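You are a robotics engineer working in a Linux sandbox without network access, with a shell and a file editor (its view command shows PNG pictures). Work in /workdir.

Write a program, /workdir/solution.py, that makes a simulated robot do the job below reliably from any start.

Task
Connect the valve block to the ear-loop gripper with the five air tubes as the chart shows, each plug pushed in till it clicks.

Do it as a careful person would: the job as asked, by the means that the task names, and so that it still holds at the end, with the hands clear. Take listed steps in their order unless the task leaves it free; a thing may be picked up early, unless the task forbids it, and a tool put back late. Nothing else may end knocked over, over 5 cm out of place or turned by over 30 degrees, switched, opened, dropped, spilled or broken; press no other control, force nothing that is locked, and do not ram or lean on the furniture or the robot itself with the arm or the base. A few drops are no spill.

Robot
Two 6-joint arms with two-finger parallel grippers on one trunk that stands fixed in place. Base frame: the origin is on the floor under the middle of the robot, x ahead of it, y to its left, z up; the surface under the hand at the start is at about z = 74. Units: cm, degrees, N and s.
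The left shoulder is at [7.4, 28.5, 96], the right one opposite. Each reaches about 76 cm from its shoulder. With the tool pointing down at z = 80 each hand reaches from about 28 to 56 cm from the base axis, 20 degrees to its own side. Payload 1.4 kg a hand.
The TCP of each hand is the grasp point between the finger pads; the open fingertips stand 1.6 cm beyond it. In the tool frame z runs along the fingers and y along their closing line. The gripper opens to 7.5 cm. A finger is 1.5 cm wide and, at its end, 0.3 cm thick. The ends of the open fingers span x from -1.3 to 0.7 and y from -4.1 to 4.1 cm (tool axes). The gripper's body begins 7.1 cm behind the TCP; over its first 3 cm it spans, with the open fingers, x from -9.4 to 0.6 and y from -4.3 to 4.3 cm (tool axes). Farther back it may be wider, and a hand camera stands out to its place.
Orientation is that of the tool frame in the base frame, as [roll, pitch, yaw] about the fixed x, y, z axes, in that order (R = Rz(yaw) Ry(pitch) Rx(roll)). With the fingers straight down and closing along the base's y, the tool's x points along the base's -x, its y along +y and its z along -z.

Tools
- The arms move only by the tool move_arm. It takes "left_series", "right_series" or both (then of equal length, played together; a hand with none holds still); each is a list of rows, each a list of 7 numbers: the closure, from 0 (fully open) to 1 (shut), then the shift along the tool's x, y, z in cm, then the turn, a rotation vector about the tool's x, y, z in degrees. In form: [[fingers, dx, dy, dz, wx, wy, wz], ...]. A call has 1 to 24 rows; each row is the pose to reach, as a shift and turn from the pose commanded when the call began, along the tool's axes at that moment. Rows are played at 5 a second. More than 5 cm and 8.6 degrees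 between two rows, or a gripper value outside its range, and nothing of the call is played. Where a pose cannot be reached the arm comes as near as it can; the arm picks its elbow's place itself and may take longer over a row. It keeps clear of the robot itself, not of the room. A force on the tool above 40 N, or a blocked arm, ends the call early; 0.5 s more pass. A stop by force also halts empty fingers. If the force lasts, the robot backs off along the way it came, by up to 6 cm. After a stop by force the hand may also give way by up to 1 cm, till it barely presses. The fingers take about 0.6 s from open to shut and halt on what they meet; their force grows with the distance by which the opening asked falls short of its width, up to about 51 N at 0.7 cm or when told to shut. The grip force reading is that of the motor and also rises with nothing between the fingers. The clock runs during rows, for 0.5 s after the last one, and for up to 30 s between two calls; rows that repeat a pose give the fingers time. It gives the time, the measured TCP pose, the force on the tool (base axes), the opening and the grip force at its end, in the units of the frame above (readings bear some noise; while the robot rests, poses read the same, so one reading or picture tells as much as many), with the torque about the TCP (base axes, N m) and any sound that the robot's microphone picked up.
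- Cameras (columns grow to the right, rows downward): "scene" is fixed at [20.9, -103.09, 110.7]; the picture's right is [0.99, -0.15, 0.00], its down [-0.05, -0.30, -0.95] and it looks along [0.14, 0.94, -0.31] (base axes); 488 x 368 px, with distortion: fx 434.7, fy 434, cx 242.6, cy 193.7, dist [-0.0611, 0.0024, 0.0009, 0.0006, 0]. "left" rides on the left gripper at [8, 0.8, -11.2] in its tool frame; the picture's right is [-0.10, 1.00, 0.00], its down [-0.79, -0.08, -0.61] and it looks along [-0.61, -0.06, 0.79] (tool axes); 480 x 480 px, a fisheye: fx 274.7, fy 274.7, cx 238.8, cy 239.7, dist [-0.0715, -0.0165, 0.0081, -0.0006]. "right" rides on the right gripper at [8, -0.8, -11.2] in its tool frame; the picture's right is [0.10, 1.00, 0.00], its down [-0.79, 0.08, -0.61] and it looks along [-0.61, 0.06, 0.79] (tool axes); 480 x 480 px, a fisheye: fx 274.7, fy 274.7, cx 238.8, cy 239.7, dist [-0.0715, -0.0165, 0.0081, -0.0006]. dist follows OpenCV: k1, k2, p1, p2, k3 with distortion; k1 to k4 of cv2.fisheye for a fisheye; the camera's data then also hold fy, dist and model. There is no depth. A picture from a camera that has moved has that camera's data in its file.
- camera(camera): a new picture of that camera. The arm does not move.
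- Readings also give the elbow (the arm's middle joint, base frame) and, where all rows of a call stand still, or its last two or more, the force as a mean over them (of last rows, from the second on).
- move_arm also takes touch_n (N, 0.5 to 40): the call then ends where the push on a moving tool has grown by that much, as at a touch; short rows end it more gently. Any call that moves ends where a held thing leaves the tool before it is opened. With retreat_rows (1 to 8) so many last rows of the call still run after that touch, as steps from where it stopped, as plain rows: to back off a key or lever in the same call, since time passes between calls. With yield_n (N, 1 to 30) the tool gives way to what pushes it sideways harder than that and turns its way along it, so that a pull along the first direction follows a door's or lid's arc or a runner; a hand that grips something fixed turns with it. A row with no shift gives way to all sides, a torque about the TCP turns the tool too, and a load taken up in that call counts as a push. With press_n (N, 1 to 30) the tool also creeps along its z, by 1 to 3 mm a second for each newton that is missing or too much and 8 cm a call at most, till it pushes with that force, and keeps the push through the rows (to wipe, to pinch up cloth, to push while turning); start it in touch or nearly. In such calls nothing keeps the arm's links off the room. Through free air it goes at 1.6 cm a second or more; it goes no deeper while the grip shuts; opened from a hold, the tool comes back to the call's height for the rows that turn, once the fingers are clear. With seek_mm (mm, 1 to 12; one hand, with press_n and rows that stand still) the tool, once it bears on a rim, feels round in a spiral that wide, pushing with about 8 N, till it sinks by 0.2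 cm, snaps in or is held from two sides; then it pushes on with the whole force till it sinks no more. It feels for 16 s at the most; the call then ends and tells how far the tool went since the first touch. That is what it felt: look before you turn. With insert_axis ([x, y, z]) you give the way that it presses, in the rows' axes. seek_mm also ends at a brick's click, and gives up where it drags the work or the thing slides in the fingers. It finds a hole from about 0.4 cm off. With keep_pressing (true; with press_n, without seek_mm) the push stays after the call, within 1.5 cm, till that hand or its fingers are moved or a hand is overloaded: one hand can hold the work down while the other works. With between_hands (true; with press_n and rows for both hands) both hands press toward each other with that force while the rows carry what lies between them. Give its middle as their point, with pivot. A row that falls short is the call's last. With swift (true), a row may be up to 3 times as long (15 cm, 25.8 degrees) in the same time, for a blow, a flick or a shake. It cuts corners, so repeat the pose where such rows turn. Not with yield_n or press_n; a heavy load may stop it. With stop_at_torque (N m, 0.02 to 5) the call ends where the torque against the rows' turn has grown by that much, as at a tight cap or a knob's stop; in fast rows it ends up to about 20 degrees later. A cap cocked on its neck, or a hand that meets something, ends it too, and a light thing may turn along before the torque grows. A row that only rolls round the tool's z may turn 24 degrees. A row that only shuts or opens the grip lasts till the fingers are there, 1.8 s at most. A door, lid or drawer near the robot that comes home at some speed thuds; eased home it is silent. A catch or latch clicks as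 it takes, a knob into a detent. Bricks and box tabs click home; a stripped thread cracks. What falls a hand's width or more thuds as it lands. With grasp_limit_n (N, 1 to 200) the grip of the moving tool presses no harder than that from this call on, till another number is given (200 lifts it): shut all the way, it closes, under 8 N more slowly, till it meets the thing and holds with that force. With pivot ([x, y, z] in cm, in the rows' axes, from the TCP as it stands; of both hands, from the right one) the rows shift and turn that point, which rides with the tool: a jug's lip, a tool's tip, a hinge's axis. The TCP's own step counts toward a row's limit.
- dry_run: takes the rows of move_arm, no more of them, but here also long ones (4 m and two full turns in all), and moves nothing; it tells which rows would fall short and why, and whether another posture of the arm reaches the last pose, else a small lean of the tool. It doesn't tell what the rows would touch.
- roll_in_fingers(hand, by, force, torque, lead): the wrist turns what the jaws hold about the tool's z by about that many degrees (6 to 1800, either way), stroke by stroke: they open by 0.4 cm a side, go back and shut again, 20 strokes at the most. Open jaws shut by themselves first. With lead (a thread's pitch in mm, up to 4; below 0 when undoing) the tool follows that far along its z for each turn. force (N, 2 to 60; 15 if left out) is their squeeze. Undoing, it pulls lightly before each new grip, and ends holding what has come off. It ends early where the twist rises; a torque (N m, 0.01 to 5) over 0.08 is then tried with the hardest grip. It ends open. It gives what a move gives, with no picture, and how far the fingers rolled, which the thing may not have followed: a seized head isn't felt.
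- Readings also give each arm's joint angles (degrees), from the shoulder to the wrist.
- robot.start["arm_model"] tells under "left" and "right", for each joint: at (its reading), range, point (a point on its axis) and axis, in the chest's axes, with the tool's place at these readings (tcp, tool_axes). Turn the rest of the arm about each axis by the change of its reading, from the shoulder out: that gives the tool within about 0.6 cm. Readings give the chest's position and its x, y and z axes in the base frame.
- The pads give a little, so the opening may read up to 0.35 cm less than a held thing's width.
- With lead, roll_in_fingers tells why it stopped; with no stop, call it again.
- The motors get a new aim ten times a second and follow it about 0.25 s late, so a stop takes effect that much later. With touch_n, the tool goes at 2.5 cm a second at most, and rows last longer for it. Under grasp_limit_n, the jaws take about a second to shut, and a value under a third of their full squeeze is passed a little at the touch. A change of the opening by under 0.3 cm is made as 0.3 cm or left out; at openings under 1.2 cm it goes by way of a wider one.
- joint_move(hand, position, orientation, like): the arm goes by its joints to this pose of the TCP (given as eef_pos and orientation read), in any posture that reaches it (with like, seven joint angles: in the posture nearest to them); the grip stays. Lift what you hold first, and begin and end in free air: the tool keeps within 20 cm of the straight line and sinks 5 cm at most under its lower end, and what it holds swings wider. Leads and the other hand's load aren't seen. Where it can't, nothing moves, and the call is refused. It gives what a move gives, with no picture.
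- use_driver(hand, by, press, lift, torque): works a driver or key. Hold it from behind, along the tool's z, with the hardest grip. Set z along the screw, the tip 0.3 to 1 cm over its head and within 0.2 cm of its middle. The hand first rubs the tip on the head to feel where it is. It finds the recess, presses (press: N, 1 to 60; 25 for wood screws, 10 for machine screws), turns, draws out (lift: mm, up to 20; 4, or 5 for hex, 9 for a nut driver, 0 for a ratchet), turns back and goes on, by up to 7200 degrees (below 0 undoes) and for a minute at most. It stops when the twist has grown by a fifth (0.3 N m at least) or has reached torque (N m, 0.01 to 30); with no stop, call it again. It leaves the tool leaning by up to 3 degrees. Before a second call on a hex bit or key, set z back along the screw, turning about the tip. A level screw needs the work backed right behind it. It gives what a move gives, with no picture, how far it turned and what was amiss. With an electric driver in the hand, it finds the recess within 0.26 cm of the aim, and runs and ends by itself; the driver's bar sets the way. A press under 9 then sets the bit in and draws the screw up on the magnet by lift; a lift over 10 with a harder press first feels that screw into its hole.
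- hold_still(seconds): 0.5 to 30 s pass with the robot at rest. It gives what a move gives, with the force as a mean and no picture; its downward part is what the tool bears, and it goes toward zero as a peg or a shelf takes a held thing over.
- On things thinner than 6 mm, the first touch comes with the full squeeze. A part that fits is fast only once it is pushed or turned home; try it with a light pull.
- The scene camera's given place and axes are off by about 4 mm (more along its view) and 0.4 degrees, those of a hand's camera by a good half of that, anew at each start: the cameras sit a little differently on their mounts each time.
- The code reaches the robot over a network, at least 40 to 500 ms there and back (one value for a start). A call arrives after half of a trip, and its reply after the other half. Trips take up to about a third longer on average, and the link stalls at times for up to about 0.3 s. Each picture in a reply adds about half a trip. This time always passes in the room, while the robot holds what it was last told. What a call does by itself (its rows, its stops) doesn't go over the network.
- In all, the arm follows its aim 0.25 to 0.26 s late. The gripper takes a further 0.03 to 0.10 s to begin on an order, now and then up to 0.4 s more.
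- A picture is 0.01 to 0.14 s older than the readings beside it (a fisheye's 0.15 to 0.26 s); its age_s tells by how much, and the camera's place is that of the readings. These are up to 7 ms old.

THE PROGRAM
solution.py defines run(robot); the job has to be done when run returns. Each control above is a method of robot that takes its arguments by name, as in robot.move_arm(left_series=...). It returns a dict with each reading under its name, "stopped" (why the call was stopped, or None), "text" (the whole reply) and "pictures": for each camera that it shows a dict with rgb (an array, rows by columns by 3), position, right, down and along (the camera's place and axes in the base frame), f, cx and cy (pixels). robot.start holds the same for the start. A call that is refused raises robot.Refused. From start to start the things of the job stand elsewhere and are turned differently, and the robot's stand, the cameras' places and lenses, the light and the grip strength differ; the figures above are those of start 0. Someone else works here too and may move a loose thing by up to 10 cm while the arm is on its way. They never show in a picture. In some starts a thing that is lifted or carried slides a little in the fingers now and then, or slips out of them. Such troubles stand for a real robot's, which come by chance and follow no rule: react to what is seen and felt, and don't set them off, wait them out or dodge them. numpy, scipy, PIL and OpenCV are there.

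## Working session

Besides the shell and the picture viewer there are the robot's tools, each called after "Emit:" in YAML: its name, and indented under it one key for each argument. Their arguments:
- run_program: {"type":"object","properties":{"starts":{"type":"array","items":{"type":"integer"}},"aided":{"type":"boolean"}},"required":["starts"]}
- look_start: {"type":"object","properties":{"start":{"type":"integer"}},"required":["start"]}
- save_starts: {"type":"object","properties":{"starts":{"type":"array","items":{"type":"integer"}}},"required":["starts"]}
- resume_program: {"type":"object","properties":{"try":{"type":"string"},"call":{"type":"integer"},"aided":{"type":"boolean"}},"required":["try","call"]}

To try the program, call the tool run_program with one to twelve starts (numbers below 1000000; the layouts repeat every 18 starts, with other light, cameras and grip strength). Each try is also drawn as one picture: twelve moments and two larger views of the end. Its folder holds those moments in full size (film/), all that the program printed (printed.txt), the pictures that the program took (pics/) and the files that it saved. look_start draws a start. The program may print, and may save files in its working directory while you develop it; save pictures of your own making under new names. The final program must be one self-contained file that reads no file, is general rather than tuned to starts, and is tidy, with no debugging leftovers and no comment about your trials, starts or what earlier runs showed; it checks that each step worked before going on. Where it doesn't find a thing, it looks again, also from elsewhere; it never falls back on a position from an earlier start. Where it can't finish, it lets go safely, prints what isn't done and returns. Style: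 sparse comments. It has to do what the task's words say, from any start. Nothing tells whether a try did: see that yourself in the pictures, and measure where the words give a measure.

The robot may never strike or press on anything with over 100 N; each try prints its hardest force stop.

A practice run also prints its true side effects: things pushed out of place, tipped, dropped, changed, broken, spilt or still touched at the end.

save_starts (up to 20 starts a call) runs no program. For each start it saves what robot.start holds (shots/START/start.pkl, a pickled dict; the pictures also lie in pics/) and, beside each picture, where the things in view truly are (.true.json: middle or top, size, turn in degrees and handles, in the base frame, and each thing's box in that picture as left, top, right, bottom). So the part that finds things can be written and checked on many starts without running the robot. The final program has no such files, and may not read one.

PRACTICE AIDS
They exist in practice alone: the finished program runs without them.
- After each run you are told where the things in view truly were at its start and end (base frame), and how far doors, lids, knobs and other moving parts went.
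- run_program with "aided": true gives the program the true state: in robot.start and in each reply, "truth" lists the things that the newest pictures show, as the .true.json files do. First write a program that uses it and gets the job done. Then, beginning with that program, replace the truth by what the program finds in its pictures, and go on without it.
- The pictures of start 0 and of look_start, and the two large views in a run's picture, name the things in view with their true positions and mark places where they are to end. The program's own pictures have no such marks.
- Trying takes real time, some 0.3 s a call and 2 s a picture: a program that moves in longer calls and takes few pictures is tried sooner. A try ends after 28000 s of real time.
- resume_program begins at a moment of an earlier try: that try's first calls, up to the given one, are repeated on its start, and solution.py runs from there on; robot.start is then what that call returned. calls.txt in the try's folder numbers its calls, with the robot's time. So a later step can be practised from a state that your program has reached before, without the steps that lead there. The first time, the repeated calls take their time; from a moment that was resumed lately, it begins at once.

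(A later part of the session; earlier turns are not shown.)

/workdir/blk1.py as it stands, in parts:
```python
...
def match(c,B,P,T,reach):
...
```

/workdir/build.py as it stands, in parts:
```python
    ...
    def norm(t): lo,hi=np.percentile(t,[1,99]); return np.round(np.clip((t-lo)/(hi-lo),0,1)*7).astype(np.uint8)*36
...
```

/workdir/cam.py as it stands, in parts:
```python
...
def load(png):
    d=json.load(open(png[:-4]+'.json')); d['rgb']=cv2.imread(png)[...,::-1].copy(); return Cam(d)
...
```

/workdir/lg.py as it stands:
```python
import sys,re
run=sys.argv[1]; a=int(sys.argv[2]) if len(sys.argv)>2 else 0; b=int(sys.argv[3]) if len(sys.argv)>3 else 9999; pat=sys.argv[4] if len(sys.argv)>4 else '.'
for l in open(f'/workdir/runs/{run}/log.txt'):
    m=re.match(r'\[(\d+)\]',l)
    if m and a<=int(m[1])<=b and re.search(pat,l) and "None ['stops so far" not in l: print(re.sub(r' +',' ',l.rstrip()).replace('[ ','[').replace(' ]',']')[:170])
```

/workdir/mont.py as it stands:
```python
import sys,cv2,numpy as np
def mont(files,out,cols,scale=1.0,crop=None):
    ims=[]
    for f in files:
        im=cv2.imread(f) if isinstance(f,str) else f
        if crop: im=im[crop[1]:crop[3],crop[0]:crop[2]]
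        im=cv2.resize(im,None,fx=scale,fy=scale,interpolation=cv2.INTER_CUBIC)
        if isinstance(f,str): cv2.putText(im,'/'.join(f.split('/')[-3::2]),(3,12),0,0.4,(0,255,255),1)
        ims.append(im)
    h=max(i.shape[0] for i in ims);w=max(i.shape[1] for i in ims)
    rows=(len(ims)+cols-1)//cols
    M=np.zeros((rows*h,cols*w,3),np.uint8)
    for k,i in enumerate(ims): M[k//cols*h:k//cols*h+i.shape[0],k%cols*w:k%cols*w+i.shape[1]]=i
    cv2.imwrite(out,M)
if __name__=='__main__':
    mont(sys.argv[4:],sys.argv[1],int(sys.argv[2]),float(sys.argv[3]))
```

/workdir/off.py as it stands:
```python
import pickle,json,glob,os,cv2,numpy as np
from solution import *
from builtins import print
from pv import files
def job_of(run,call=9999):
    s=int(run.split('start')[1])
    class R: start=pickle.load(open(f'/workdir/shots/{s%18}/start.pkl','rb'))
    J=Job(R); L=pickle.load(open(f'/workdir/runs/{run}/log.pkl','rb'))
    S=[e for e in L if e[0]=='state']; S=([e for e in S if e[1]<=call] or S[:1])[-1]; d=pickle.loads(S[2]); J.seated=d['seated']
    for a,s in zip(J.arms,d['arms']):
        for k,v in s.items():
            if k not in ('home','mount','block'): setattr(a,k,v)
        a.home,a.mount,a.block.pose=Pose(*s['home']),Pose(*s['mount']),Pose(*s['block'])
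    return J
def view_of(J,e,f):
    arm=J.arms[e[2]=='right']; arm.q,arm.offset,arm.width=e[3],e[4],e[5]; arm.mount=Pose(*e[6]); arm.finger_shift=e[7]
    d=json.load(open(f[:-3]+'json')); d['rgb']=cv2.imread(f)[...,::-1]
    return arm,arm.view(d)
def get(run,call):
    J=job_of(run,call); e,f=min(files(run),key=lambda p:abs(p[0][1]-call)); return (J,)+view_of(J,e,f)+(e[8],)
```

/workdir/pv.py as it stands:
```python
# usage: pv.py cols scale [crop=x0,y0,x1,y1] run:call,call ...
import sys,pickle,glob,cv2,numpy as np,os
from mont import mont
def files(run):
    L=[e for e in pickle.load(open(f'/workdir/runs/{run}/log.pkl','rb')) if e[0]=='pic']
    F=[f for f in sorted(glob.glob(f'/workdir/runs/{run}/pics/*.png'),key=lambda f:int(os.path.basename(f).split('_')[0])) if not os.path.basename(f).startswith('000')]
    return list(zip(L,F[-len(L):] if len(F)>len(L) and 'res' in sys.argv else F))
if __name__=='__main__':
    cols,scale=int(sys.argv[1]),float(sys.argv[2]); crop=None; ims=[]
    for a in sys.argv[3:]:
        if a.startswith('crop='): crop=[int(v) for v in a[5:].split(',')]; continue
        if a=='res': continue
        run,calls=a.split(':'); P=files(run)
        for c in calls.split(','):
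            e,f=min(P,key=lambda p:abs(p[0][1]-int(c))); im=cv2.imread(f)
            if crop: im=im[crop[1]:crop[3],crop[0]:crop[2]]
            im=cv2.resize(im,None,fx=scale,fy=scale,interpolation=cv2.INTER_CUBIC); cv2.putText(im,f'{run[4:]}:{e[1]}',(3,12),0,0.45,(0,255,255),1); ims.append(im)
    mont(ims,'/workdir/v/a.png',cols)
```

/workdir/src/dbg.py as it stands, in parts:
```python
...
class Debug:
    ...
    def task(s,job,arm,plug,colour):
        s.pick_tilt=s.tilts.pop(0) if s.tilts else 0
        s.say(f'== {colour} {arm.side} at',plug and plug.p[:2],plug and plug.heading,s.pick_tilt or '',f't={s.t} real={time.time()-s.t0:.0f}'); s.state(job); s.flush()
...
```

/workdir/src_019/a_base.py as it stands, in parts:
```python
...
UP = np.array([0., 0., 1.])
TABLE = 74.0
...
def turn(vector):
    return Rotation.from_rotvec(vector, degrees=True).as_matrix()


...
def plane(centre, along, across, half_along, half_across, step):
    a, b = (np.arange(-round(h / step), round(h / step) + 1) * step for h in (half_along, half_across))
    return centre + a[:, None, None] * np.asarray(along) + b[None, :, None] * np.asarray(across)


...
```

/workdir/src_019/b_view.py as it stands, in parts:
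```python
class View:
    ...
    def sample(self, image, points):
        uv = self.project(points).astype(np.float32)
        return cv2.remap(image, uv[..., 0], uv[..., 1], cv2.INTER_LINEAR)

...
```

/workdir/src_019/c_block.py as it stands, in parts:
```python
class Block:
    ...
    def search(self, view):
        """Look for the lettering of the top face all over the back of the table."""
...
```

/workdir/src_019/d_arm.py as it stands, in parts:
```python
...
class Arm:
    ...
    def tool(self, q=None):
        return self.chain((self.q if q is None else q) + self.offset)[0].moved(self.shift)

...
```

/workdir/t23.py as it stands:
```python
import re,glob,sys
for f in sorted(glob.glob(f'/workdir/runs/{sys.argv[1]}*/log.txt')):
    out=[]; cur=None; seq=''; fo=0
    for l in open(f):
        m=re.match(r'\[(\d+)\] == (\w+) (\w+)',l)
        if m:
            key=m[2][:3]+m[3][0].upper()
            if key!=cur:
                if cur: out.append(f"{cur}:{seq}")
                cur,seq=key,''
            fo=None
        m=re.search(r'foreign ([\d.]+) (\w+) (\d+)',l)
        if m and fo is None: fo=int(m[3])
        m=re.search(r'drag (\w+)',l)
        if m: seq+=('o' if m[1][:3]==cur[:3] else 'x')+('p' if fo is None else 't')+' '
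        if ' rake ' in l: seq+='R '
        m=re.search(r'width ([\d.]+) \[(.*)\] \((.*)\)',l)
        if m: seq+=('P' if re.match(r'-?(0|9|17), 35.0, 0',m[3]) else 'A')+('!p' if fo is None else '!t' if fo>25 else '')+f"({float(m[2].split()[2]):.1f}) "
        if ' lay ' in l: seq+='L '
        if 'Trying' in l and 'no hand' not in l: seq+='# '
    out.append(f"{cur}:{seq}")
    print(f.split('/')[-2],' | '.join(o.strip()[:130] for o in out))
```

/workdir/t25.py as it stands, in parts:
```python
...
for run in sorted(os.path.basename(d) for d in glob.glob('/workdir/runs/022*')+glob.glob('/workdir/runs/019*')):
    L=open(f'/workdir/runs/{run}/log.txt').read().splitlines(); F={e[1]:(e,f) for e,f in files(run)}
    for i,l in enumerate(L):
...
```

```bash
cd /workdir && python3 t23.py 022; grep -h "Trying" runs/022*/log.txt | sed 's/^\[[0-9]*\] //' | sed -E 's/(blue|red|green|yellow|black)/C/; s/[0-9.]+/N/g' | sort | uniq -c | sort -rn
```

```text
022_start108 blaL:R xp xt xt # ot xt A!t(0.0) L op ot op ot P!t(-0.1) | greL:xp P(-0.1) | yelL:A(-0.3) L P(-0.3) | redL:P(-0.4) | bluL:P(-0.4) | redR:P(-0.3) | bluR:A!t(0.7) # xt A!t(-0.1) L ot P(-0.4) | blaR:P(-0.4) | yelR:P(-0.3) | greR:P(-0.2)
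022_start109 blaL:P(-0.1) | greL:P(-0.1) | yelL:op op xp xp P(-0.4) | redL:# xp P!p(0.0) | bluL:A(-0.2) L P(-0.5) | redR:P!p(-0.1) | bluR:P(-0.0) | blaR:xp op P(-0.2) | yelR:P(-0.4) | greR:P(-0.4) | bluR:#
022_start110 blaL:P(-0.2) | greL:P(-0.3) | yelL:xp P(-0.3) | redL:P(-0.3) | bluL:P(-0.3) | redR:P(-0.1) | bluR:xt P(-0.3) | blaR:op P(-0.3) | yelR:P(-0.3) | greR:P(-0.3)
022_start111 blaL:P!p(-0.3) | greL:P!p(-0.3) | yelL:P(-0.2) | redL:P(-0.3) | bluL:P(-0.3) | redR:ot xp xp P!t(0.0) | bluR:P!t(0.1) | blaR:R xt xt # op op # R P(0.2) | yelR:P(-0.2) | greR:P(-0.3)
022_start112 blaL:xp P(-0.3) | greL:A(-0.3) L P(-0.4) | yelL:xp P(-0.1) # L P(-0.3) | redL:P(-0.3) | bluL:P(-0.3) | redR:P(-0.2) | bluR:xp xp xp op P(-0.2) | blaR:P(0.0) | yelR:P(-0.2) | greR:R P(-0.3)
022_start113 blaL:xp P(-0.2) | greL:A(-0.3) L P(-0.2) | yelL:P(-0.1) | redL:xt P(0.1) | bluL:P(-0.2) | redR:P(-0.3) | bluR:P(-0.4) | blaR:R xt ot op # P!p(-0.0) | yelR:P(-0.5) | greR:P(-0.5)
022_start114 blaL:P(-0.2) | greL:P(-0.5) | yelL:P(-0.2) | redL:P(-0.2) | bluL:P(-0.4) | redR:xt xp xp P(-0.0) | bluR:xp op xp xp P!p(0.1) | blaR:P(-0.2) | yelR:xt xt xt R op op # op op # op # R op # | greR:P(-0.2) | yelR:op # R op # op # op R R op op R op op ot P!t(0.6)
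022_start115 blaL:P(-0.4) | greL:A(-0.4) L P(-0.4) | yelL:P(-0.3) | redL:P(-0.4) | bluL:P(-0.2) | redR:P(-0.3) | bluR:P(-0.3) | blaR:P(-0.3) | yelR:P(-0.3) | greR:P!t(0.2) # L L A(0.3) L P(-0.2) # L P(-0.1) # L P(-0.2) # L P(-0.2) # L P(-0.2) # L P(-0.1) # R R R R
022_start116 blaL:xp P(-0.3) | greL:xp xp xp op P(0.3) # op # # op # op # op A(-0.2) L P(-0.3) | yelL:op | redL:xt P(-0.2) | bluL:P(-0.2) | redR:A(-0.3) L P(-0.5) | bluR:P(-0.3) | blaR:P(-0.4) | yelR:
022_start118 blaL:P(-0.1) | greL:P(-0.2) | yelL:P(-0.1) | redL:P(-0.3) | bluL:P(-0.1) | redR:xt P(-0.1) | bluR:xt P!p(-0.0) | blaR:P(-0.2) | yelR:op P(-0.4) | greR:P(-0.5)
022_start120 blaL:R xt P(-0.1) | greL:xp P(-0.3) | yelL:xp xp A(-0.1) L P(-0.3) | redL:xp P(-0.2) | bluL:A(-0.4) L P(-0.3) | redR:P(-0.0) | bluR:P(0.1) | blaR:ot xt P(-0.1) | yelR:R P(-0.2) | greR:P(-0.3)
022_start121 blaL:P(-0.4) | greL:xt P(-0.4) | yelL:P(-0.1) | redL:P(-0.4) | bluL:P(-0.4) | redR:P(0.2) | bluR:xt P(0.1) | blaR:P(-0.1) | yelR:P(-0.1) | greR:P(-0.1) #
     55 Trying again: no hand gets at the C plug for the gripper block
     11 Trying again: no hand gets at the C plug for the valve block
      7 Trying again: the fingers missed the C tube
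      6 Trying again: the C plug does not find its port
      5 Trying again: the C tube is taut
      3 Trying again: the grip on the C plug reads N cm
      2 Trying again: the fingers do not get round the C plug
      2 Trying again: a move was stopped: stopped in row N (right hand): the force on the tool passed its limit at N N (the readings are from after the stop); the commanded pose is now the measuC one
      1 Trying again: the right hand fell short by N cm
      1 Trying again: the left hand fell short by N cm
      1 Trying again: a move was stopped: stopped in row N (left hand): the held thing left the tool; the commanded pose is now the measuC one
```

```bash
cd /workdir && python3 pv.py 3 0.9 022_start109:446,470,472,476,478,480 && echo ok; python3 lg.py 022_start121 325 350; python3 lg.py 022_start115 92 104; grep -n "limit" runs/022_start112/log.txt | cut -c1-150
```

```text
ok
[325] aim 0.65 0.04
[326] tip [0.78 -0.02 -0.42] held [0.2 0.] 0.84 w 1.26 m 11 true [49.8, -24.9, 79.7] 119.0 10
[326] misfit 0.44 expected 0.35 usual 0.1
[326] seat 35.0
[327] push 15 of 21 [-0.69 -0.29 -0.28]
[328] push 21 of 21 [-0.81 -0.26 -0.45]
[330] tip [0.78 -0.02 -0.65] held [0.18 0.] 0.8 w 1.26 m 11 true [49.8, -24.9, 79.5] 119.0 10
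[330] seat 28.0
[331] push 15 of 20 [-0.71 -0.02 -0.61]
[332] push 20 of 20 [-1. -0.08 -1.13]
[334] tip [0.83 -0.01 -1.17] held [0.18 0.03] 0.76 w 1.26 m 6 true [49.6, -24.9, 78.9] 120.0 3
[334] regrip 60 1.1668424737770189
[336] !! stopped in row 3 (right hand): the force on the tool passed its limit at 40 N (the readings are from after the stop); the commanded pose is now the measured one 
[336] Trying again: a move was stopped: stopped in row 3 (right hand): the force on the tool passed its limit at 40 N (the readings are from after the stop); the commande
[337] pull 0 [-0.46 -0.07 3.01]
[341] survey
[344] survey
[347] survey
[350] survey
[92] held [0.03 -0.06] 0.92
[94] tip [-1.13 -0.01 4.88] held [0.04 -0.05] 0.91 w 1.47 m 17 true [48.3, 0.4, 85.1] 29.0 1
[94] held [0.04 -0.05] 0.91
[96] tip [-0.23 0.1 0.54] held [0. -0.05] 0.94 w 1.47 m 17 true [49.1, 0.6, 80.8] 29.0 1
[97] aim 0.15 0.1
[98] tip [0.2 0.01 -0.64] held [0.06 0.] 0.91 w 1.47 m 17 true [49.5, 0.5, 79.5] 30.0 1
[98] misfit 0.05 expected 0.15 usual 0.01
[98] seat 35.0
[99] push 15 of 22 [-0.4 0.15 -0.26]
[100] !! stopped in row 3 (left hand): the force on the tool passed its limit at 40 N (the readings are from after the stop); the commanded pose is now the measured one [
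[102] tip [0.21 0.02 -1.51] held [0.03 -0.03] 0.94 w 1.47 m 15 true [49.5, 0.5, 78.7] 30.0 1
195:[278]    !! stopped in row 9 (left hand): the force on the tool passed its limit at 40 N (the readings are from after the stop); the commanded pos
```

View /workdir/v/a.png

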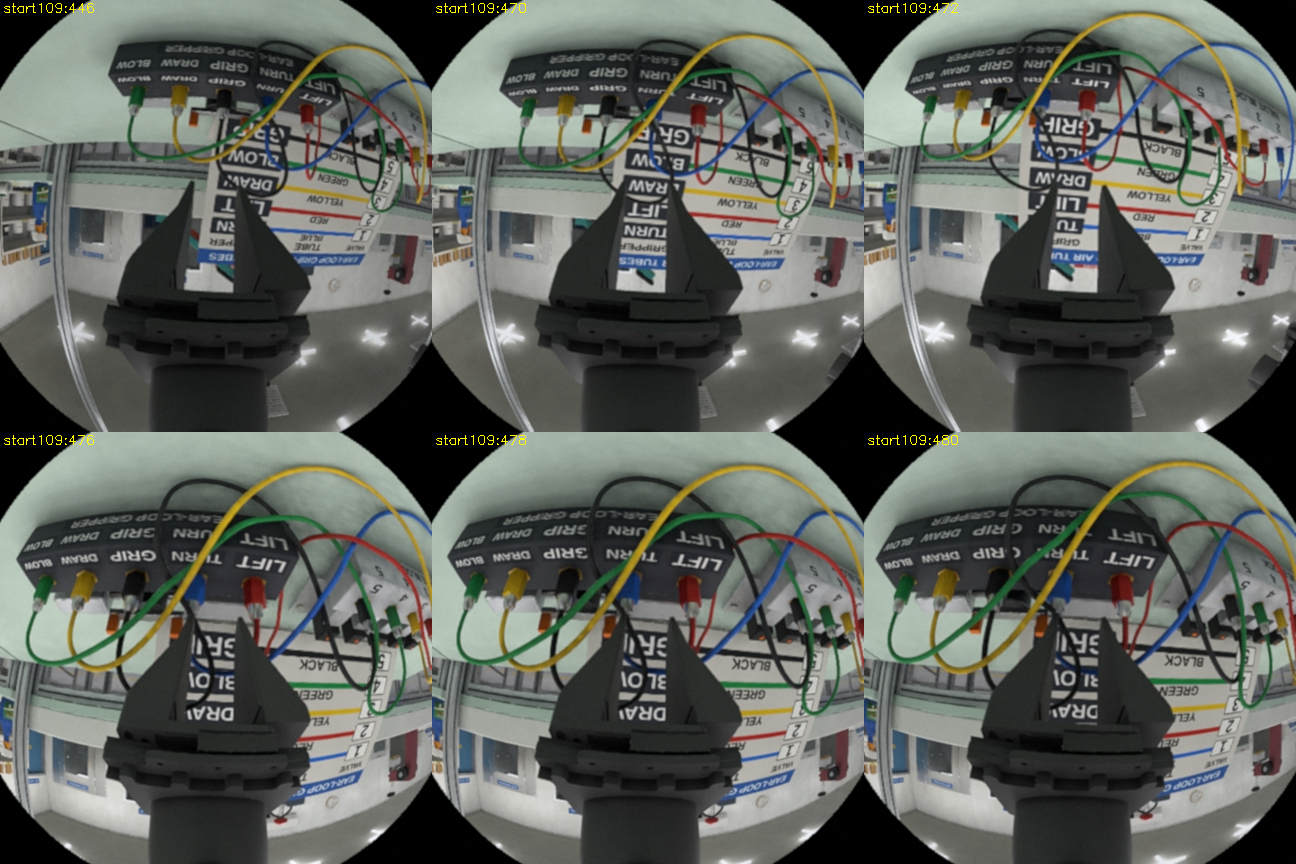

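```bash
cd /workdir && cat > t26.py <<'E'
from off import *
import sys
from mont import mont
def top(run,call,scale=5):
    J=job_of(run,call); F=files(run)
    grid=plane(np.array([36.,-10.,TABLE+0.3]),[-1,0,0],[0,-1,0],24,52,1/scale)
    out=np.zeros(grid.shape,np.float32); best=np.full(grid.shape[:2],np.inf)
    for side in ('left','right'):
        e,f=[p for p in F if p[0][1]<=call and p[0][2]==side][-1]
        arm,v=view_of(J,e,f); d=np.linalg.norm(grid-v.camera.p,axis=2); use=(v.sample(v.open_part,grid)>0.9)&(d<best)
        out[use]=v.sample(v.rgb,grid)[use]; best[use]=d[use]
    im=np.ascontiguousarray(np.uint8(np.clip(out,0,255))[...,::-1]); cv2.putText(im,f'{run[4:]}:{call}',(3,12),0,0.45,(0,0,255),1)
    return im
def surveys(run):
    return [int(l[1:l.index(']')]) for l in open(f'/workdir/runs/{run}/log.txt') if '] survey' in l]
if __name__=='__main__':
    ims=[]
    for a in sys.argv[3:]:
        run,cs=a.split(':')
        for c in cs.split(','): ims.append(top(run,surveys(run)[0] if c=='0' else int(c),int(sys.argv[2])))
    mont(ims,'/workdir/v/a.png',int(sys.argv[1]))
E
python3 t26.py 3 5 $(for s in 108 109 110 111 112 113 114 115 116 118 120 121; do echo 022_start$s:0; done) && echo ok
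```

```text
ok
```

View /workdir/v/a.png

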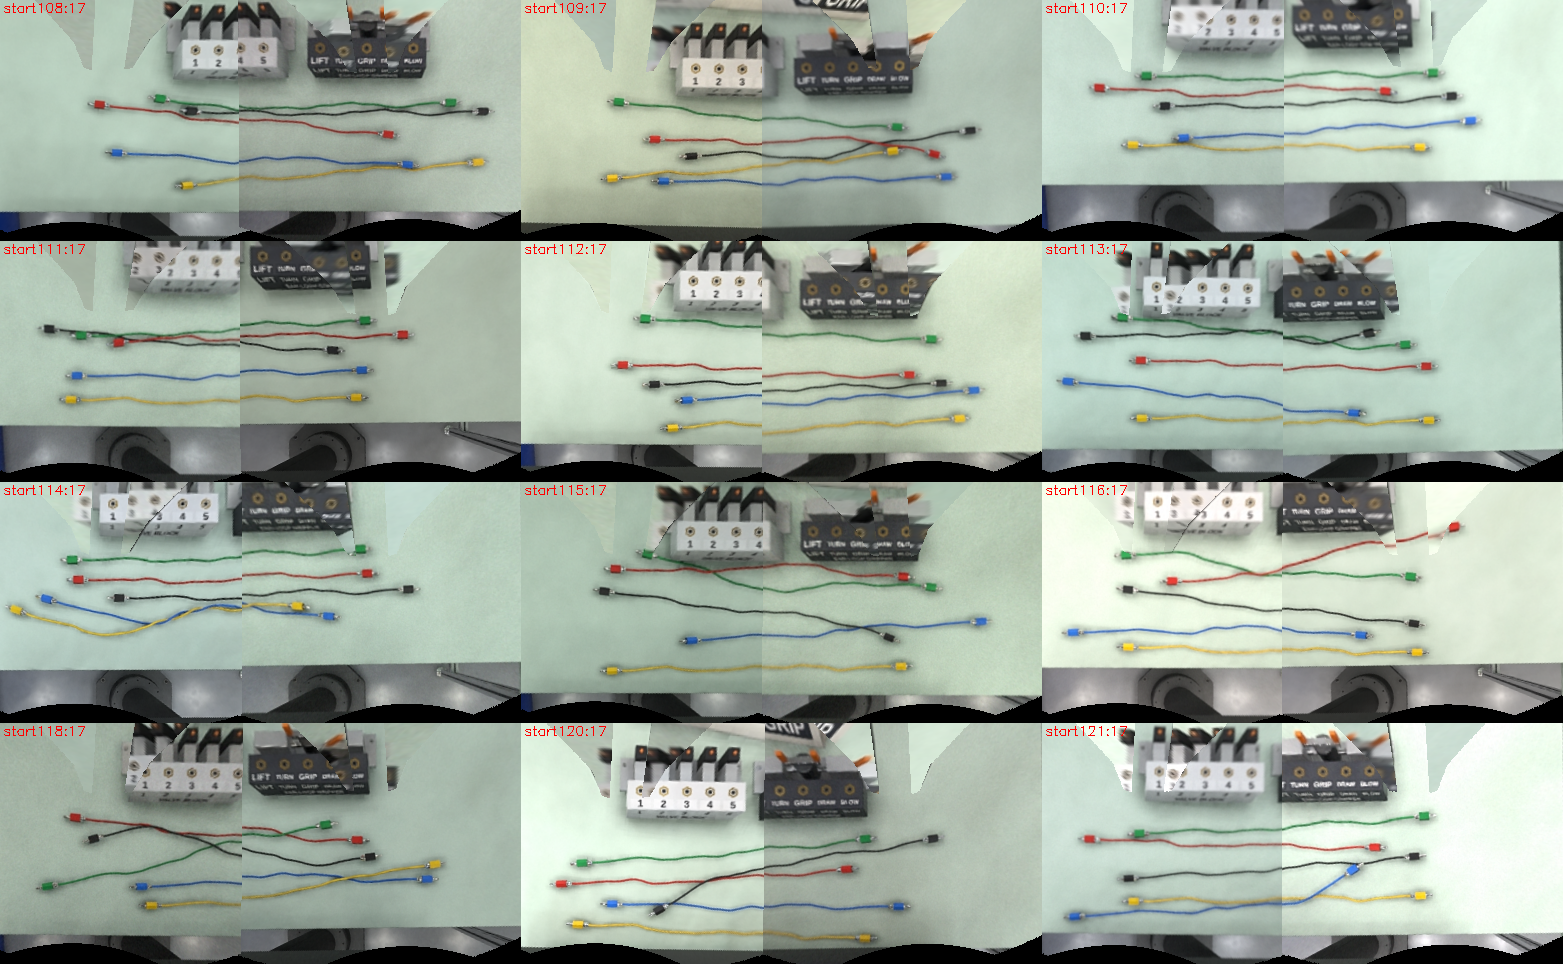

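```bash
cd /workdir && python3 t26.py 3 5 $(for s in 108 109 110 111 112 113 114 115 116 118 120 121; do c=$(grep -m1 "== red right" runs/022_start$s/log.txt | sed 's/^\[\([0-9]*\)\].*/\1/'); echo 022_start$s:$c; done) && echo ok
```

```text
ok
```

View /workdir/v/a.png

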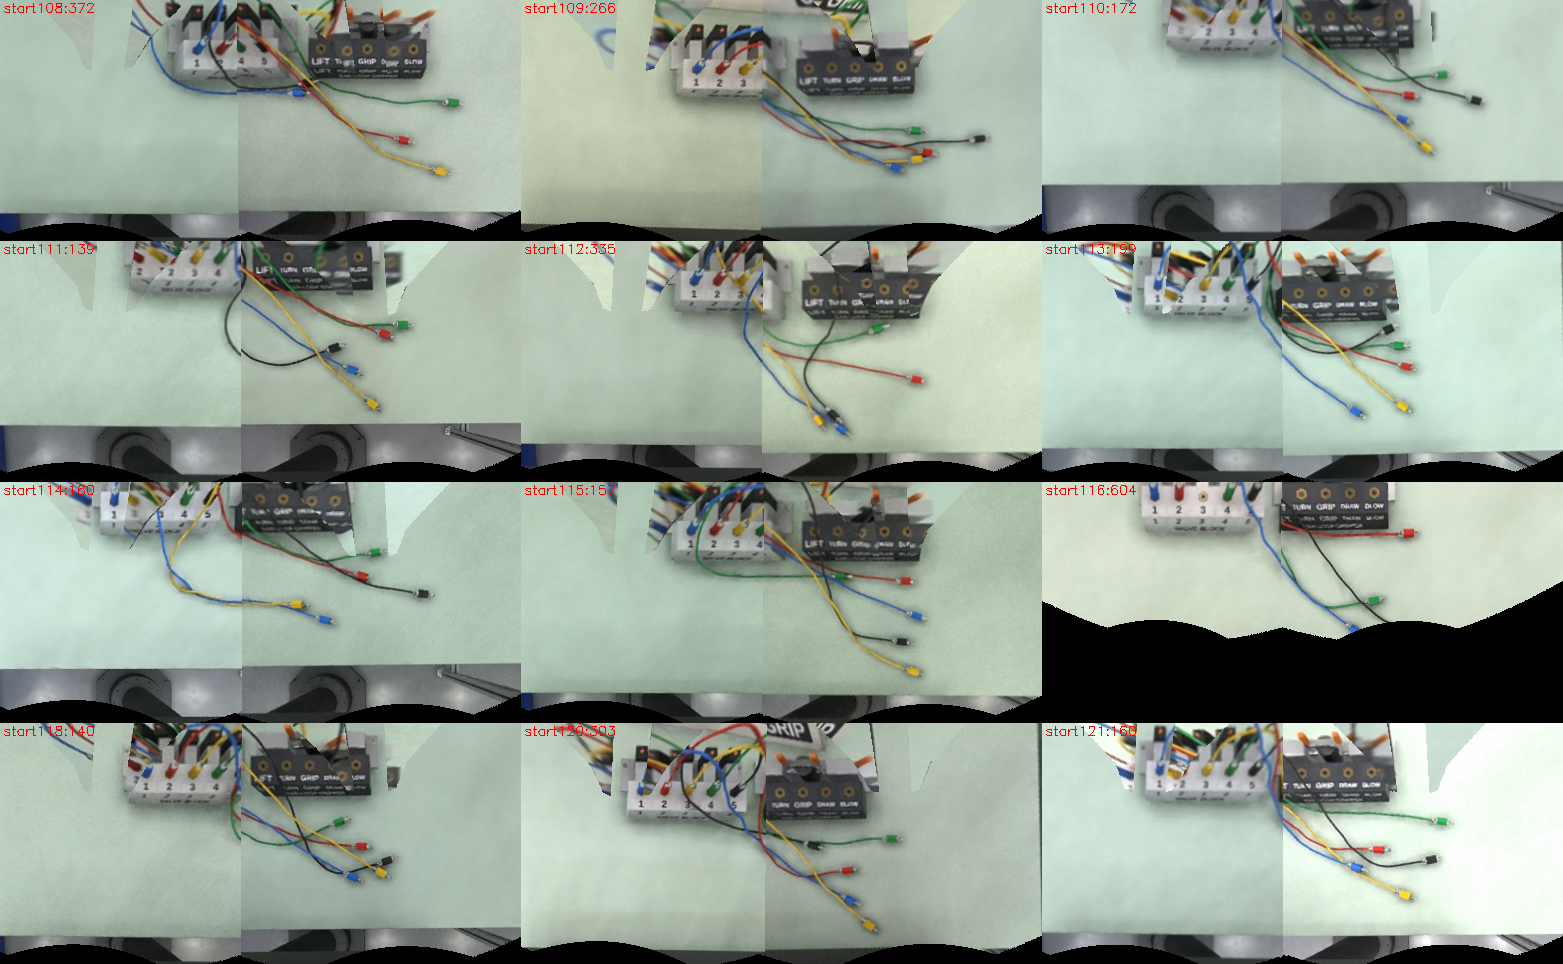

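```bash
cd /workdir && for r in runs/022* runs/019* runs/018*; do echo -n "$(basename $r) "; grep -h "offsets" $r/log.txt | tail -2 | sed 's/.*block \[ *\([0-9.]*\).*/\1/' | tr '\n' ' '; grep -h edges $r/log.txt | sed 's/np.float64//g; s/\[[0-9]*\] //; s/edges//' | sed -E 's/([0-9]+\.[0-9])[0-9]+/\1/g' | tr '\n' ' '; grep -h -m1 "rises" $r/log.txt | sed "s/.*\['\[\([0-9.]*\).*/true \1/"; echo; done | grep -v '^$'; cat t22.py
```

```text
022_start108 49.68 49.96 left  [(19.4), (16.0)] right  [(16.4), (19.8)] true 49.5
022_start109 45.34 44.77 left  [(16.7), (17.0)] right  [(16.2), (16.0)] true 44.5
022_start110 54.97 54.84 left  [(18.8), (16.5)] right  [(16.3), (17.4)] true 54.5
022_start111 54.45 54.89 left  [(18.5), (16.1)] right  [(16.4), (17.5)] true 54.5
022_start112 50.49 50.08 left  [(17.0)] right  [(16.5), (19.8)] true 49.5
022_start113 51.27 50.07 left  [(19.1), (17.8)] right  [(16.7), (19.8)] true 49.5
022_start114 53.5 54.57 left  [(18.5), (15.0)] right  [(16.0), (17.2)] true 54.5
022_start115 50.22 48.96 left  [(19.8), (16.7)] right  [(15.3), (19.2)] true 49.5
022_start116 54.51 53.73 left  [(18.7), (15.9)] right  [(15.4), (16.9)] true 54.5
022_start118 50.2 50.75 left  [(19.8), (16.7)] right  [(17.2), (17.5)] true 49.5
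022_start120 45.4 43.76 left  [(16.8), (17.0)] right  [(15.4), (15.2)] true 44.5
022_start121 50.56 50.04 left  [(19.8), (17.1)] right  [(16.4), (19.7)] true 49.5
019_start11 44.12 45.11 left  [(15.7), (15.7)] right  [(16.4), (16.5)] true 44.5
019_start12 45.49 43.73 left  [(16.9), (17.2)] right  [(15.3), (15.1)] true 44.5
019_start16 45.1 44.21 left  [(16.4), (16.5)] right  [(15.6), (15.5)] true 44.5
019_start9 43.08 44.97 left  [(14.8), (15.0)] right  [(16.4), (16.2)] true 44.5
018_start11 44.83 45.49 
018_start12 45.59 44.86 
018_start16 45.62 44.96 
018_start9 44.08 45.36 
from off import *
import sys
ims=[]
for run in ['022_start%d'%s for s in (108,109,110,111,112,113,114,115,116,118,120,121)]:
    J,arm,view,truth=get(run,16)
    grid=plane(np.array([24,view.camera.p[1],TABLE]),[-1,0,0],[0,-1,0],16,30,0.2)
    im=np.uint8(view.sample(view.rgb,grid))[...,::-1].copy()
    bx=arm.block.pose.p[0]
    r=int(round((40-(bx-30.5))/0.2)); cv2.line(im,(0,r),(30,r),(0,0,255),1); cv2.line(im,(270,r),(300,r),(0,0,255),1)
    cv2.putText(im,f"{run[4:]} {bx:.1f} {arm.shift[0]:.1f}",(2,12),0,0.45,(0,0,255),1)
    ims.append(im)
    print(run,[ (a.block.pose.p[0].round(2),round(a.block.pose.yaw,1),a.shift[0].round(2)) for a in J.arms])
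cv2.imwrite('v/a.png',np.vstack([np.hstack(ims[k:k+4]) for k in (0,4,8)]))
```

```bash
cd /workdir && grep -H "!!.*left the tool" runs/0{09,1,2}*/log.txt | cut -c1-110; ls runs | wc -l; ls runs/022_start115; grep -il slip runs/*/printed.txt | head; tail -5 runs/022_start115/printed.txt | cut -c1-600
```

```text
runs/018_start12/log.txt:[27]    !! stopped in row 1 (left hand): the held thing left the tool; the commanded 
runs/018_start9/log.txt:[321]    !! stopped in row 13 (left hand): the held thing left the tool; the commanded
runs/022_start116/log.txt:[156]    !! stopped in row 11 (left hand): the held thing left the tool; the command
66
calls.txt
film
film.png
log.pkl
log.txt
pics
printed.txt
solution.py
runs/007_start0/printed.txt
[1082] Trying again: no hand gets at the green plug for the gripper block
[1097] Trying again: no hand gets at the green plug for the gripper block
[1112] Trying again: no hand gets at the green plug for the gripper block
[1127] Trying again: no hand gets at the green plug for the gripper block
[1154] SUM seated 9 t=1598.6 real=4424
```

```bash
cd /workdir && python3 lg.py 022_start116 118 200 '==|width|glide|held|tip|Try|!!|lay|survey|misfit' | head -50; python3 lg.py 022_start112 255 300 '==|width|glide|held|tip|Try|!!|lay|misfit'
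```

```text
[118] glide -0.5 [0. 0.] 0.92 err [-0.12 -0.07] gap 0.27 true [37.9, 22.0, 74.8] 139.0 91
[127] survey bla(30 -36 232) blu(30 36 92) blu(29 -22 264) gre(40 20 42) gre(39 -32 264) red(29 16 104) yel(27 25 88) yel(26 -33 268)
[127] == green left at [39.79 19.58] 42.0 t=212.7 real=300
[131] glide 1.5 [-0.17 0.12] 0.89 err [-0.2 0.12] gap -0.16 true [41.1, 19.3, 74.8] 133.0 90
[133] glide -0.5 [0. 0.1] 0.9 err [0.04 0.46] gap 0.86 true [41.1, 19.4, 74.8] 133.0 91
[134] width 1.29 [0.38 -0.29 0.35] (0, 35.0, 0)
[136] held [-0.02 0.03] 0.86
[138] tip [-1.13 0.2 4.79] held [0.2 0.03] 0.65 w 1.29 m 18 true [53.9, 6.5, 84.9] -151.0 3
[138] held None 0.65
[140] tip [-0.3 0.05 0.69] held [-0.04 0.04] 0.81 w 1.29 m 17 true [54.6, 6.4, 80.8] -150.0 3
[142] tip [-0.05 -0. -0.02] held [-0.03 0.05] 0.77 w 1.29 m 17 true [54.8, 6.3, 80.1] -150.0 3
[145] tip [0.04 -0.07 0.53] held [-0.03 0.04] 0.78 w 1.29 m 17 true [55.0, 6.2, 80.6] -151.0 4
[147] tip [0.45 -0.13 -0.] held [-0.03 0.04] 0.79 w 1.29 m 17 true [55.3, 6.2, 80.1] -150.0 3
[150] tip [-0.71 -0.15 0.4] held [-0.02 0.04] 0.81 w 1.29 m 17 true [54.2, 6.2, 80.5] -151.0 4
[152] tip [-0.68 0. -0.02] held [-0.06 0.01] 0.77 w 1.29 m 17 true [54.2, 6.3, 80.1] -151.0 4
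[155] tip [-0.59 -0.04 0.6] held [-0.03 0.] 0.81 w 1.29 m 17 true [54.3, 6.3, 80.7] -151.0 5
[156] !! stopped in row 11 (left hand): the held thing left the tool; the commanded pose is now the measured one ['stopped in row 11 (left hand): the held thing left the 
[156] Trying again: a move was stopped: stopped in row 11 (left hand): the held thing left the tool; the commanded pose is now the measured one
[162] survey bla(29 -37 238) blu(30 36 92) blu(29 -22 264) gre(40 -33 294) red(28 15 96) yel(27 25 88) yel(26 -33 268)
[165] survey bla(29 -37 238) blu(30 36 92) blu(29 -22 264) gre(40 -33 294) red(28 15 96) red(51 -38 286) yel(27 25 88) yel(26 -33 268)
[168] survey bla(29 -37 238) blu(30 36 90) blu(29 -22 264) gre(40 -33 294) red(28 15 96) red(51 -38 286) yel(27 25 86) yel(26 -33 268)
[171] survey bla(29 -37 238) blu(30 36 90) blu(29 -22 264) gre(40 -33 294) red(28 15 96) red(51 -38 286) yel(27 25 86) yel(26 -33 268)
[174] survey bla(29 -37 238) blu(30 36 90) blu(30 -22 264) gre(40 -33 294) red(28 14 96) red(51 -38 286) yel(27 25 86) yel(26 -33 268)
[174] == green left at None None t=292.4 real=453
[179] glide 1.5 [0. 0.] 0.09 err [0.03 -0.13] gap 0.12 true [59.3, 12.8, 78.0] 142.0 82
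[181] glide -0.35 [0. 0.] 0.0 err [-0.03 -0.12] gap 0.59 true [58.7, 12.8, 77.9] 129.0 82
[183] !! None ["left hand out of reach, approached as far as the arm can: row 1 (row 1: the arm can't take that pose from this posture; short by 0.0 cm and 3.0 degrees)"]
[183] Trying again: the fingers missed the green tube
[188] survey bla(29 -37 238) blu(30 36 90) blu(29 -22 264) gre(40 -33 296) red(28 15 96) yel(27 25 86) yel(26 -33 268)
[191] survey bla(29 -37 238) blu(30 36 90) blu(29 -22 264) gre(40 -33 296) red(28 15 96) red(51 -38 286) yel(27 25 86) yel(26 -33 268)
[194] survey bla(29 -37 238) blu(30 36 90) blu(29 -22 264) gre(40 -33 296) red(28 15 96) red(51 -38 286) yel(27 25 86) yel(26 -33 270)
[197] survey bla(29 -37 238) blu(30 36 90) blu(29 -22 264) gre(40 -33 296) red(28 15 96) red(51 -38 286) yel(27 25 86) yel(26 -33 270)
[200] survey bla(29 -37 238) blu(30 36 90) blu(30 -22 264) gre(40 -33 296) red(28 14 96) red(51 -38 286) yel(27 25 86) yel(26 -33 270)
[200] == green left at None None t=334.8 real=519
[260] tip [-6.22 -4.32 10.22] held None 0.01 w 2.66 m 17 true [49.5, 0.5, 78.7] -11.0 1
[263] tip [-0.01 -0.31 2.31] held [1.36 0.31] 0.92 w 2.66 m 16 true [49.5, 0.5, 78.7] -11.0 1
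[265] tip [-0.03 -0.16 1.16] held [0.43 0.15] 0.92 w 2.66 m 16 true [49.5, 0.5, 78.7] -11.0 0
[267] tip [-0.07 -0.01 1.14] held [0.38 0.01] 0.92 w 1.37 m 16 true [49.5, 0.5, 78.7] -10.0 1
[269] !! None ['heard: pop']
[271] tip [0.54 -0.2 3.07] held [0.31 0.04] 0.87 w 1.37 m 16 true [50.1, 0.3, 83.1] -9.0 1
[273] tip [-1.15 -0.14 3.83] held [0.31 0.03] 0.85 w 1.37 m 15 true [48.4, 0.3, 83.8] -9.0 1
[275] tip [-0.36 0.1 0.56] held [0.26 0.] 0.86 w 1.37 m 15 true [49.2, 0.6, 80.6] -8.0 1
[277] tip [-0. -0. -0.76] held [0.4 -0.04] 0.61 w 1.37 m 15 true [49.5, 0.5, 79.2] -8.0 0
[278] !! stopped in row 9 (left hand): the force on the tool passed its limit at 40 N (the readings are from after the stop); the commanded pose is now the measured one [
[280] tip [0.02 -0. -1.31] held [0.33 -0.08] 0.83 w 1.33 m 15 true [49.5, 0.5, 78.7] -8.0 0
[286] == red left at [34.66 21.01] 88.0 t=487.6 real=910
[290] glide 1.5 [-0.03 0.06] 0.9 err [-0.27 -0.07] gap 0.03 true [34.4, 21.2, 74.8] 0.0 90
[292] glide -0.6 [0.06 0.] 0.92 err [0.1 -0.06] gap 0.29 true [34.4, 21.2, 74.8] 0.0 90
[293] width 1.44 [-0.16 -0.08 -0.34] (0, 35.0, 0)
[295] held [0.1 -0.05] 0.92
[297] tip [-1.25 -0.05 4.96] held [0.1 -0.05] 0.92 w 1.44 m 15 true [48.1, 4.6, 85.2] 30.0 1
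[297] held [0.1 -0.05] 0.92
[299] tip [-0.12 0.29 0.85] held [0.08 -0.05] 0.92 w 1.44 m 13 true [49.2, 5.0, 81.1] 31.0 1
```

```bash
cd /workdir && cat t24.py; python3 t24.py 022 2>&1 | tail -50
```

```text
import re,glob,sys,numpy as np
rows=[]
for f in sorted(glob.glob('/workdir/runs/022*/log.txt')+glob.glob('/workdir/runs/019*/log.txt')):
    L=open(f).read().splitlines()
    for i,l in enumerate(L):
        m=re.match(r'\[(\d+)\] +width ([\d.]+) \[(.*)\] \((-?\d+), 35.0, 0\)',l)
        if not m or abs(int(m[4]))>17: continue
        g=[re.search(r'gap (-?[\d.]+) true .* (\d+)$',x) for x in L[i-3:i]]; g=[x for x in g if x][-1]
        h=None;t=None;aims=0;res='?'
        for x in L[i+1:i+60]:
            if '==' in x: break
            a=re.match(r'\[\d+\] +held \[ ?(-?[\d.]+) +(-?[\d.]+) *\]',x)
            if a and h is None: h=float(a[1])
            a=re.search(r'tip \[.*true \[.*\] -?[\d.]+ (\d+)$',x)
            if a and t is None: t=int(a[1])
            if ' aim ' in x: aims+=1
            a=re.search(r'misfit (-?[\d.]+) expected (-?[\d.]+)',x)
            if a: res=f"{a[1]} exp {a[2]}"; break
        rows.append((f.split('/')[-2],int(m[1]),float(m[2]),float(g[1]),float(m[3].split()[2]),h,t,aims,res))
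print(len(rows))
for r in rows:
    if r[6] is None or r[6]>5 or r[7]!=1 or (r[5] or 0)>0.3 or r[3]>0.55: print(r)
H=np.array([r[5] for r in rows if r[5] is not None and r[6] is not None and r[6]<=5]); print(np.percentile(H,[0,2,10,50,90,98,100]))
print(np.bincount([r[6] for r in rows if r[6] is not None]))
164
('019_start12', 211, 1.46, 0.2, -0.37, 0.03, 1, 2, '0.0 exp 0.19')
('019_start16', 138, 1.46, 0.16, -0.23, 0.32, 1, 1, '-0.03 exp 0.22')
('019_start16', 390, 1.44, 0.15, -0.16, -0.29, 7, 1, '-0.18 exp 0.24')
('019_start9', 146, 1.43, 0.56, 0.02, -0.37, 1, 0, '?')
('022_start109', 24, 1.39, 0.37, -0.12, 0.43, 2, 1, '-0.17 exp 0.12')
('022_start109', 205, 1.33, 0.68, 0.04, 0.07, 3, 1, '-0.25 exp -0.05')
('022_start109', 301, 1.26, 0.27, -0.02, 0.06, 1, 4, '-0.31 exp 0.27')
('022_start111', 386, 1.26, 0.55, 0.25, 0.0, 9, 1, '0.0 exp 0.08')
('022_start112', 122, 1.25, 0.23, -0.1, 0.27, 10, 10, '?')
('022_start112', 194, 1.44, 0.28, -0.32, 0.08, 6, 1, '-0.03 exp 0.15')
('022_start112', 521, 1.29, 0.17, -0.17, 0.08, 2, 2, '0.05 exp 0.31')
('022_start113', 148, 1.43, 0.39, 0.1, -0.18, 1, 3, '-0.16 exp 0.08')
('022_start113', 320, 1.27, 0.27, -0.03, -0.05, 1, 2, '-0.44 exp 0.26')
('022_start114', 75, 1.4, 0.57, -0.17, -0.1, 1, 2, '0.1 exp -0.02')
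('022_start114', 845, 1.23, 0.57, 0.63, None, 3, 10, '-0.49 exp 0.09')
('022_start115', 139, 1.47, 0.39, -0.2, 0.46, 2, 1, '0.13 exp 0.06')
('022_start115', 366, 1.28, 0.69, 0.22, 0.21, None, 0, '?')
('022_start115', 405, 1.28, 0.31, -0.23, 0.48, 24, 10, '?')
('022_start115', 475, 1.28, 0.24, -0.12, 0.33, 22, 10, '?')
('022_start115', 545, 1.28, 0.21, -0.17, 0.3, 24, 10, '?')
('022_start115', 615, 1.25, 0.19, -0.2, 0.33, 23, 10, '?')
('022_start115', 685, 1.25, 0.16, -0.17, 0.38, 24, 10, '?')
('022_start115', 757, 1.28, 0.3, -0.12, 0.2, 20, 4, '0.93 exp 0.23')
('022_start116', 134, 1.29, 0.86, 0.35, -0.02, 3, 3, '?')
('022_start118', 165, 1.43, 0.32, -0.13, 0.01, 1, 2, '-0.31 exp 0.13')
('022_start120', 209, 1.4, 0.21, -0.21, 0.08, 10, 3, '0.5 exp 0.22')
('022_start120', 310, 1.43, 0.69, -0.01, -0.18, 4, 1, '0.16 exp -0.11')
('022_start120', 334, 1.41, 0.43, 0.09, -0.07, 1, 3, '-0.07 exp 0.07')
('022_start121', 167, 1.43, 0.62, 0.17, -0.26, 7, 1, '0.2 exp -0.07')
('022_start121', 258, 1.29, 0.18, -0.12, 0.07, 2, 2, '0.15 exp 0.3')
('022_start121', 288, 1.26, 0.14, -0.12, 0.23, 10, 7, '0.44 exp 0.35')
[-0.37   -0.18   -0.12    0.02    0.16    0.2816  0.46  ]
[ 5 82 52  9  1  1  1  2  0  1  3  0  0  0  0  0  0  0  0  0  1  0  1  1
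  3]
```

```bash
cd /workdir && cat > t27.py <<'E'
from off import *
import re
rows=[]
for run in sorted(os.path.basename(d) for d in glob.glob('/workdir/runs/022*')+glob.glob('/workdir/runs/019*')+glob.glob('/workdir/runs/018*')):
    L=open(f'/workdir/runs/{run}/log.txt').read().splitlines(); P=[e for e in pickle.load(open(f'/workdir/runs/{run}/log.pkl','rb')) if e[0]=='pic']
    for i,l in enumerate(L):
        m=re.match(r'\[(\d+)\] == (\w+) (\w+)',l)
        if m: task=m
        m=re.match(r'\[(\d+)\] +width ([\d.]+) \[(.*)\] \((-?\d+), 35.0, 0\)',l)
        if not m or abs(int(m[4]))>17: continue
        g=[re.search(r'\[(\d+)\] +glide (-?[\d.]+).*gap (-?[\d.]+) true (\[.*\]) (-?[\d.]+) (\d+)$',x) for x in L[i-3:i]]; g=[x for x in g if x]
        if not g: continue
        g=g[-1]; c=int(task[1]); p=np.array(eval(g[4]))
        J=job_of(run,c); arm=J.arms[task[3]=='right']; e=[x for x in P if x[1]==int(g[1])][0]; arm.offset=e[4]; tool=arm.tool(e[3])
        h=np.degrees(np.arctan2(tool.R[1,0],tool.R[0,0]))
        T=[]
        for x in P:
            if c-3<=x[1]<=c and x[8]: T+=[t for t in x[8] if t['name'].endswith('plug') and t['name']!=task[2]+' plug']
        S={tuple(((np.array(t['centre'])-p)@turn(UP*h))[:2].round(1))+(round(t['centre'][2]-74.8,1),) for t in T if t['centre'][2]<77}
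        S=sorted([tuple(map(float,s)) for s in S if -14<s[0]<2.5 and abs(s[1])<6.5])
        if S or float(m[3].split()[2])>0: rows.append((float(m[3].split()[2]),float(g[3]),run[4:],int(m[1]),e[5],S))
for r in sorted(rows)[::-1]: print(*r)
E
python3 t27.py
```

```text
0.63 0.57 start114 845 2.97 []
0.35 0.86 start116 134 2.69 [(-11.2, 4.5, 0.0)]
0.25 0.55 start111 386 2.7 []
0.22 0.69 start115 366 2.72 []
0.17 0.62 start121 167 2.69 [(-4.2, -4.0, 0.0)]
0.12 0.44 start111 223 2.74 []
0.1 0.39 start113 148 3.73 []
0.09 0.43 start120 334 3.74 []
0.08 0.43 start121 209 3.71 []
0.08 0.41 start114 314 2.72 [(-6.1, 3.1, 0.0)]
0.05 0.33 start11 247 2.72 [(-13.8, -5.8, 0.1), (0.3, -3.6, 0.0)]
0.04 0.68 start109 205 2.99 [(-1.9, -2.3, -0.1)]
0.04 0.33 start112 497 3.65 []
0.02 0.56 start9 146 3.74 []
0.02 0.35 start11 335 3.68 []
0.02 0.33 start111 198 2.7 [(-3.4, -3.8, 0.0), (2.3, 3.8, 0.0)]
-0.01 0.69 start120 310 3.7 [(-6.1, 5.5, 0.0), (-0.4, -6.3, 0.0)]
-0.01 0.33 start118 213 2.7 [(-8.6, 2.1, 0.2), (2.3, 2.5, 0.0)]
-0.01 0.26 start11 271 2.67 [(-3.7, -4.3, 0.0)]
-0.03 0.27 start113 320 2.7 [(0.6, -2.9, 0.0)]
-0.06 0.33 start118 73 3.72 [(2.0, -3.6, -0.1)]
-0.1 0.47 start108 209 2.69 [(-6.1, 4.1, -0.1)]
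-0.1 0.41 start109 277 2.75 [(-6.0, -4.6, 0.0), (-3.2, 3.4, 0.0), (-2.0, -2.2, -0.1)]
-0.1 0.23 start112 122 2.7 [(-2.7, -3.3, 0.0)]
-0.11 0.35 start110 179 3.71 [(-0.8, -5.0, 0.0)]
-0.13 0.32 start118 165 3.69 [(-4.5, 4.8, 0.0), (1.9, -6.0, 0.0)]
-0.13 0.32 start113 107 3.75 [(0.2, -6.2, 0.3)]
-0.15 0.21 start109 48 2.69 [(-9.3, 4.8, -0.1)]
-0.16 0.34 start110 24 3.68 [(-3.7, 6.4, -0.1)]
-0.16 0.21 start113 41 3.78 [(-6.6, -4.9, -0.1)]
-0.17 0.57 start114 75 3.72 [(-4.9, -4.2, -0.1)]
-0.18 0.17 start109 376 3.84 [(-13.6, 5.7, 0.0), (-10.4, -5.4, 0.0)]
-0.19 0.3 start11 24 3.73 [(-6.0, -5.2, -0.1)]
-0.2 0.13 start12 342 2.72 [(-2.2, 4.8, 0.0), (1.7, -2.8, 0.0)]
-0.21 0.21 start120 209 2.98 [(-10.4, -5.1, 0.0)]
-0.21 0.1 start16 229 3.69 [(-6.0, -6.1, 0.0)]
-0.23 0.3 start16 113 2.66 [(-13.2, 5.5, -0.1), (-1.1, 5.7, 0.0)]
-0.23 0.29 start111 73 3.74 [(-0.9, -4.8, -0.1)]
-0.25 0.13 start118 237 3.72 [(-5.3, -4.6, 0.0)]
-0.26 0.35 start9 281 3.7 [(-13.2, -0.6, 0.0)]
-0.27 0.18 start115 164 3.78 [(-12.8, 1.5, 0.0)]
-0.29 0.2 start111 48 2.74 [(-7.2, 0.7, 0.0)]
-0.3 0.2 start111 24 2.74 [(-13.9, 1.2, -0.1), (-6.4, 0.6, -0.1)]
-0.31 0.37 start9 122 3.72 [(1.8, 4.6, 0.0)]
-0.31 0.33 start9 166 3.72 [(2.1, 6.3, 0.0)]
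-0.31 0.17 start115 289 3.65 [(-1.9, -5.8, 0.0)]
-0.31 0.14 start110 265 3.74 [(-9.7, -5.7, 0.0)]
-0.34 0.42 start113 208 3.7 [(-2.5, 3.7, 0.0)]
-0.34 0.29 start112 293 2.74 [(-12.5, 5.6, 0.0)]
-0.37 0.12 start116 676 3.67 [(-13.7, 3.4, 0.0)]
-0.39 0.15 start115 24 3.71 [(-1.6, -4.8, -0.1)]
-0.39 0.11 start121 24 3.71 [(-0.7, 4.7, -0.1)]
-0.54 0.24 start114 50 3.72 [(-1.2, 3.9, -0.1)]
```

```bash
cd /workdir && python3 pv.py 4 1.2 crop=100,60,400,360 022_start116:125,129,131,133 022_start114:839,841,843,844 022_start111:380,382,384,385 && echo ok
```

```text
ok
```

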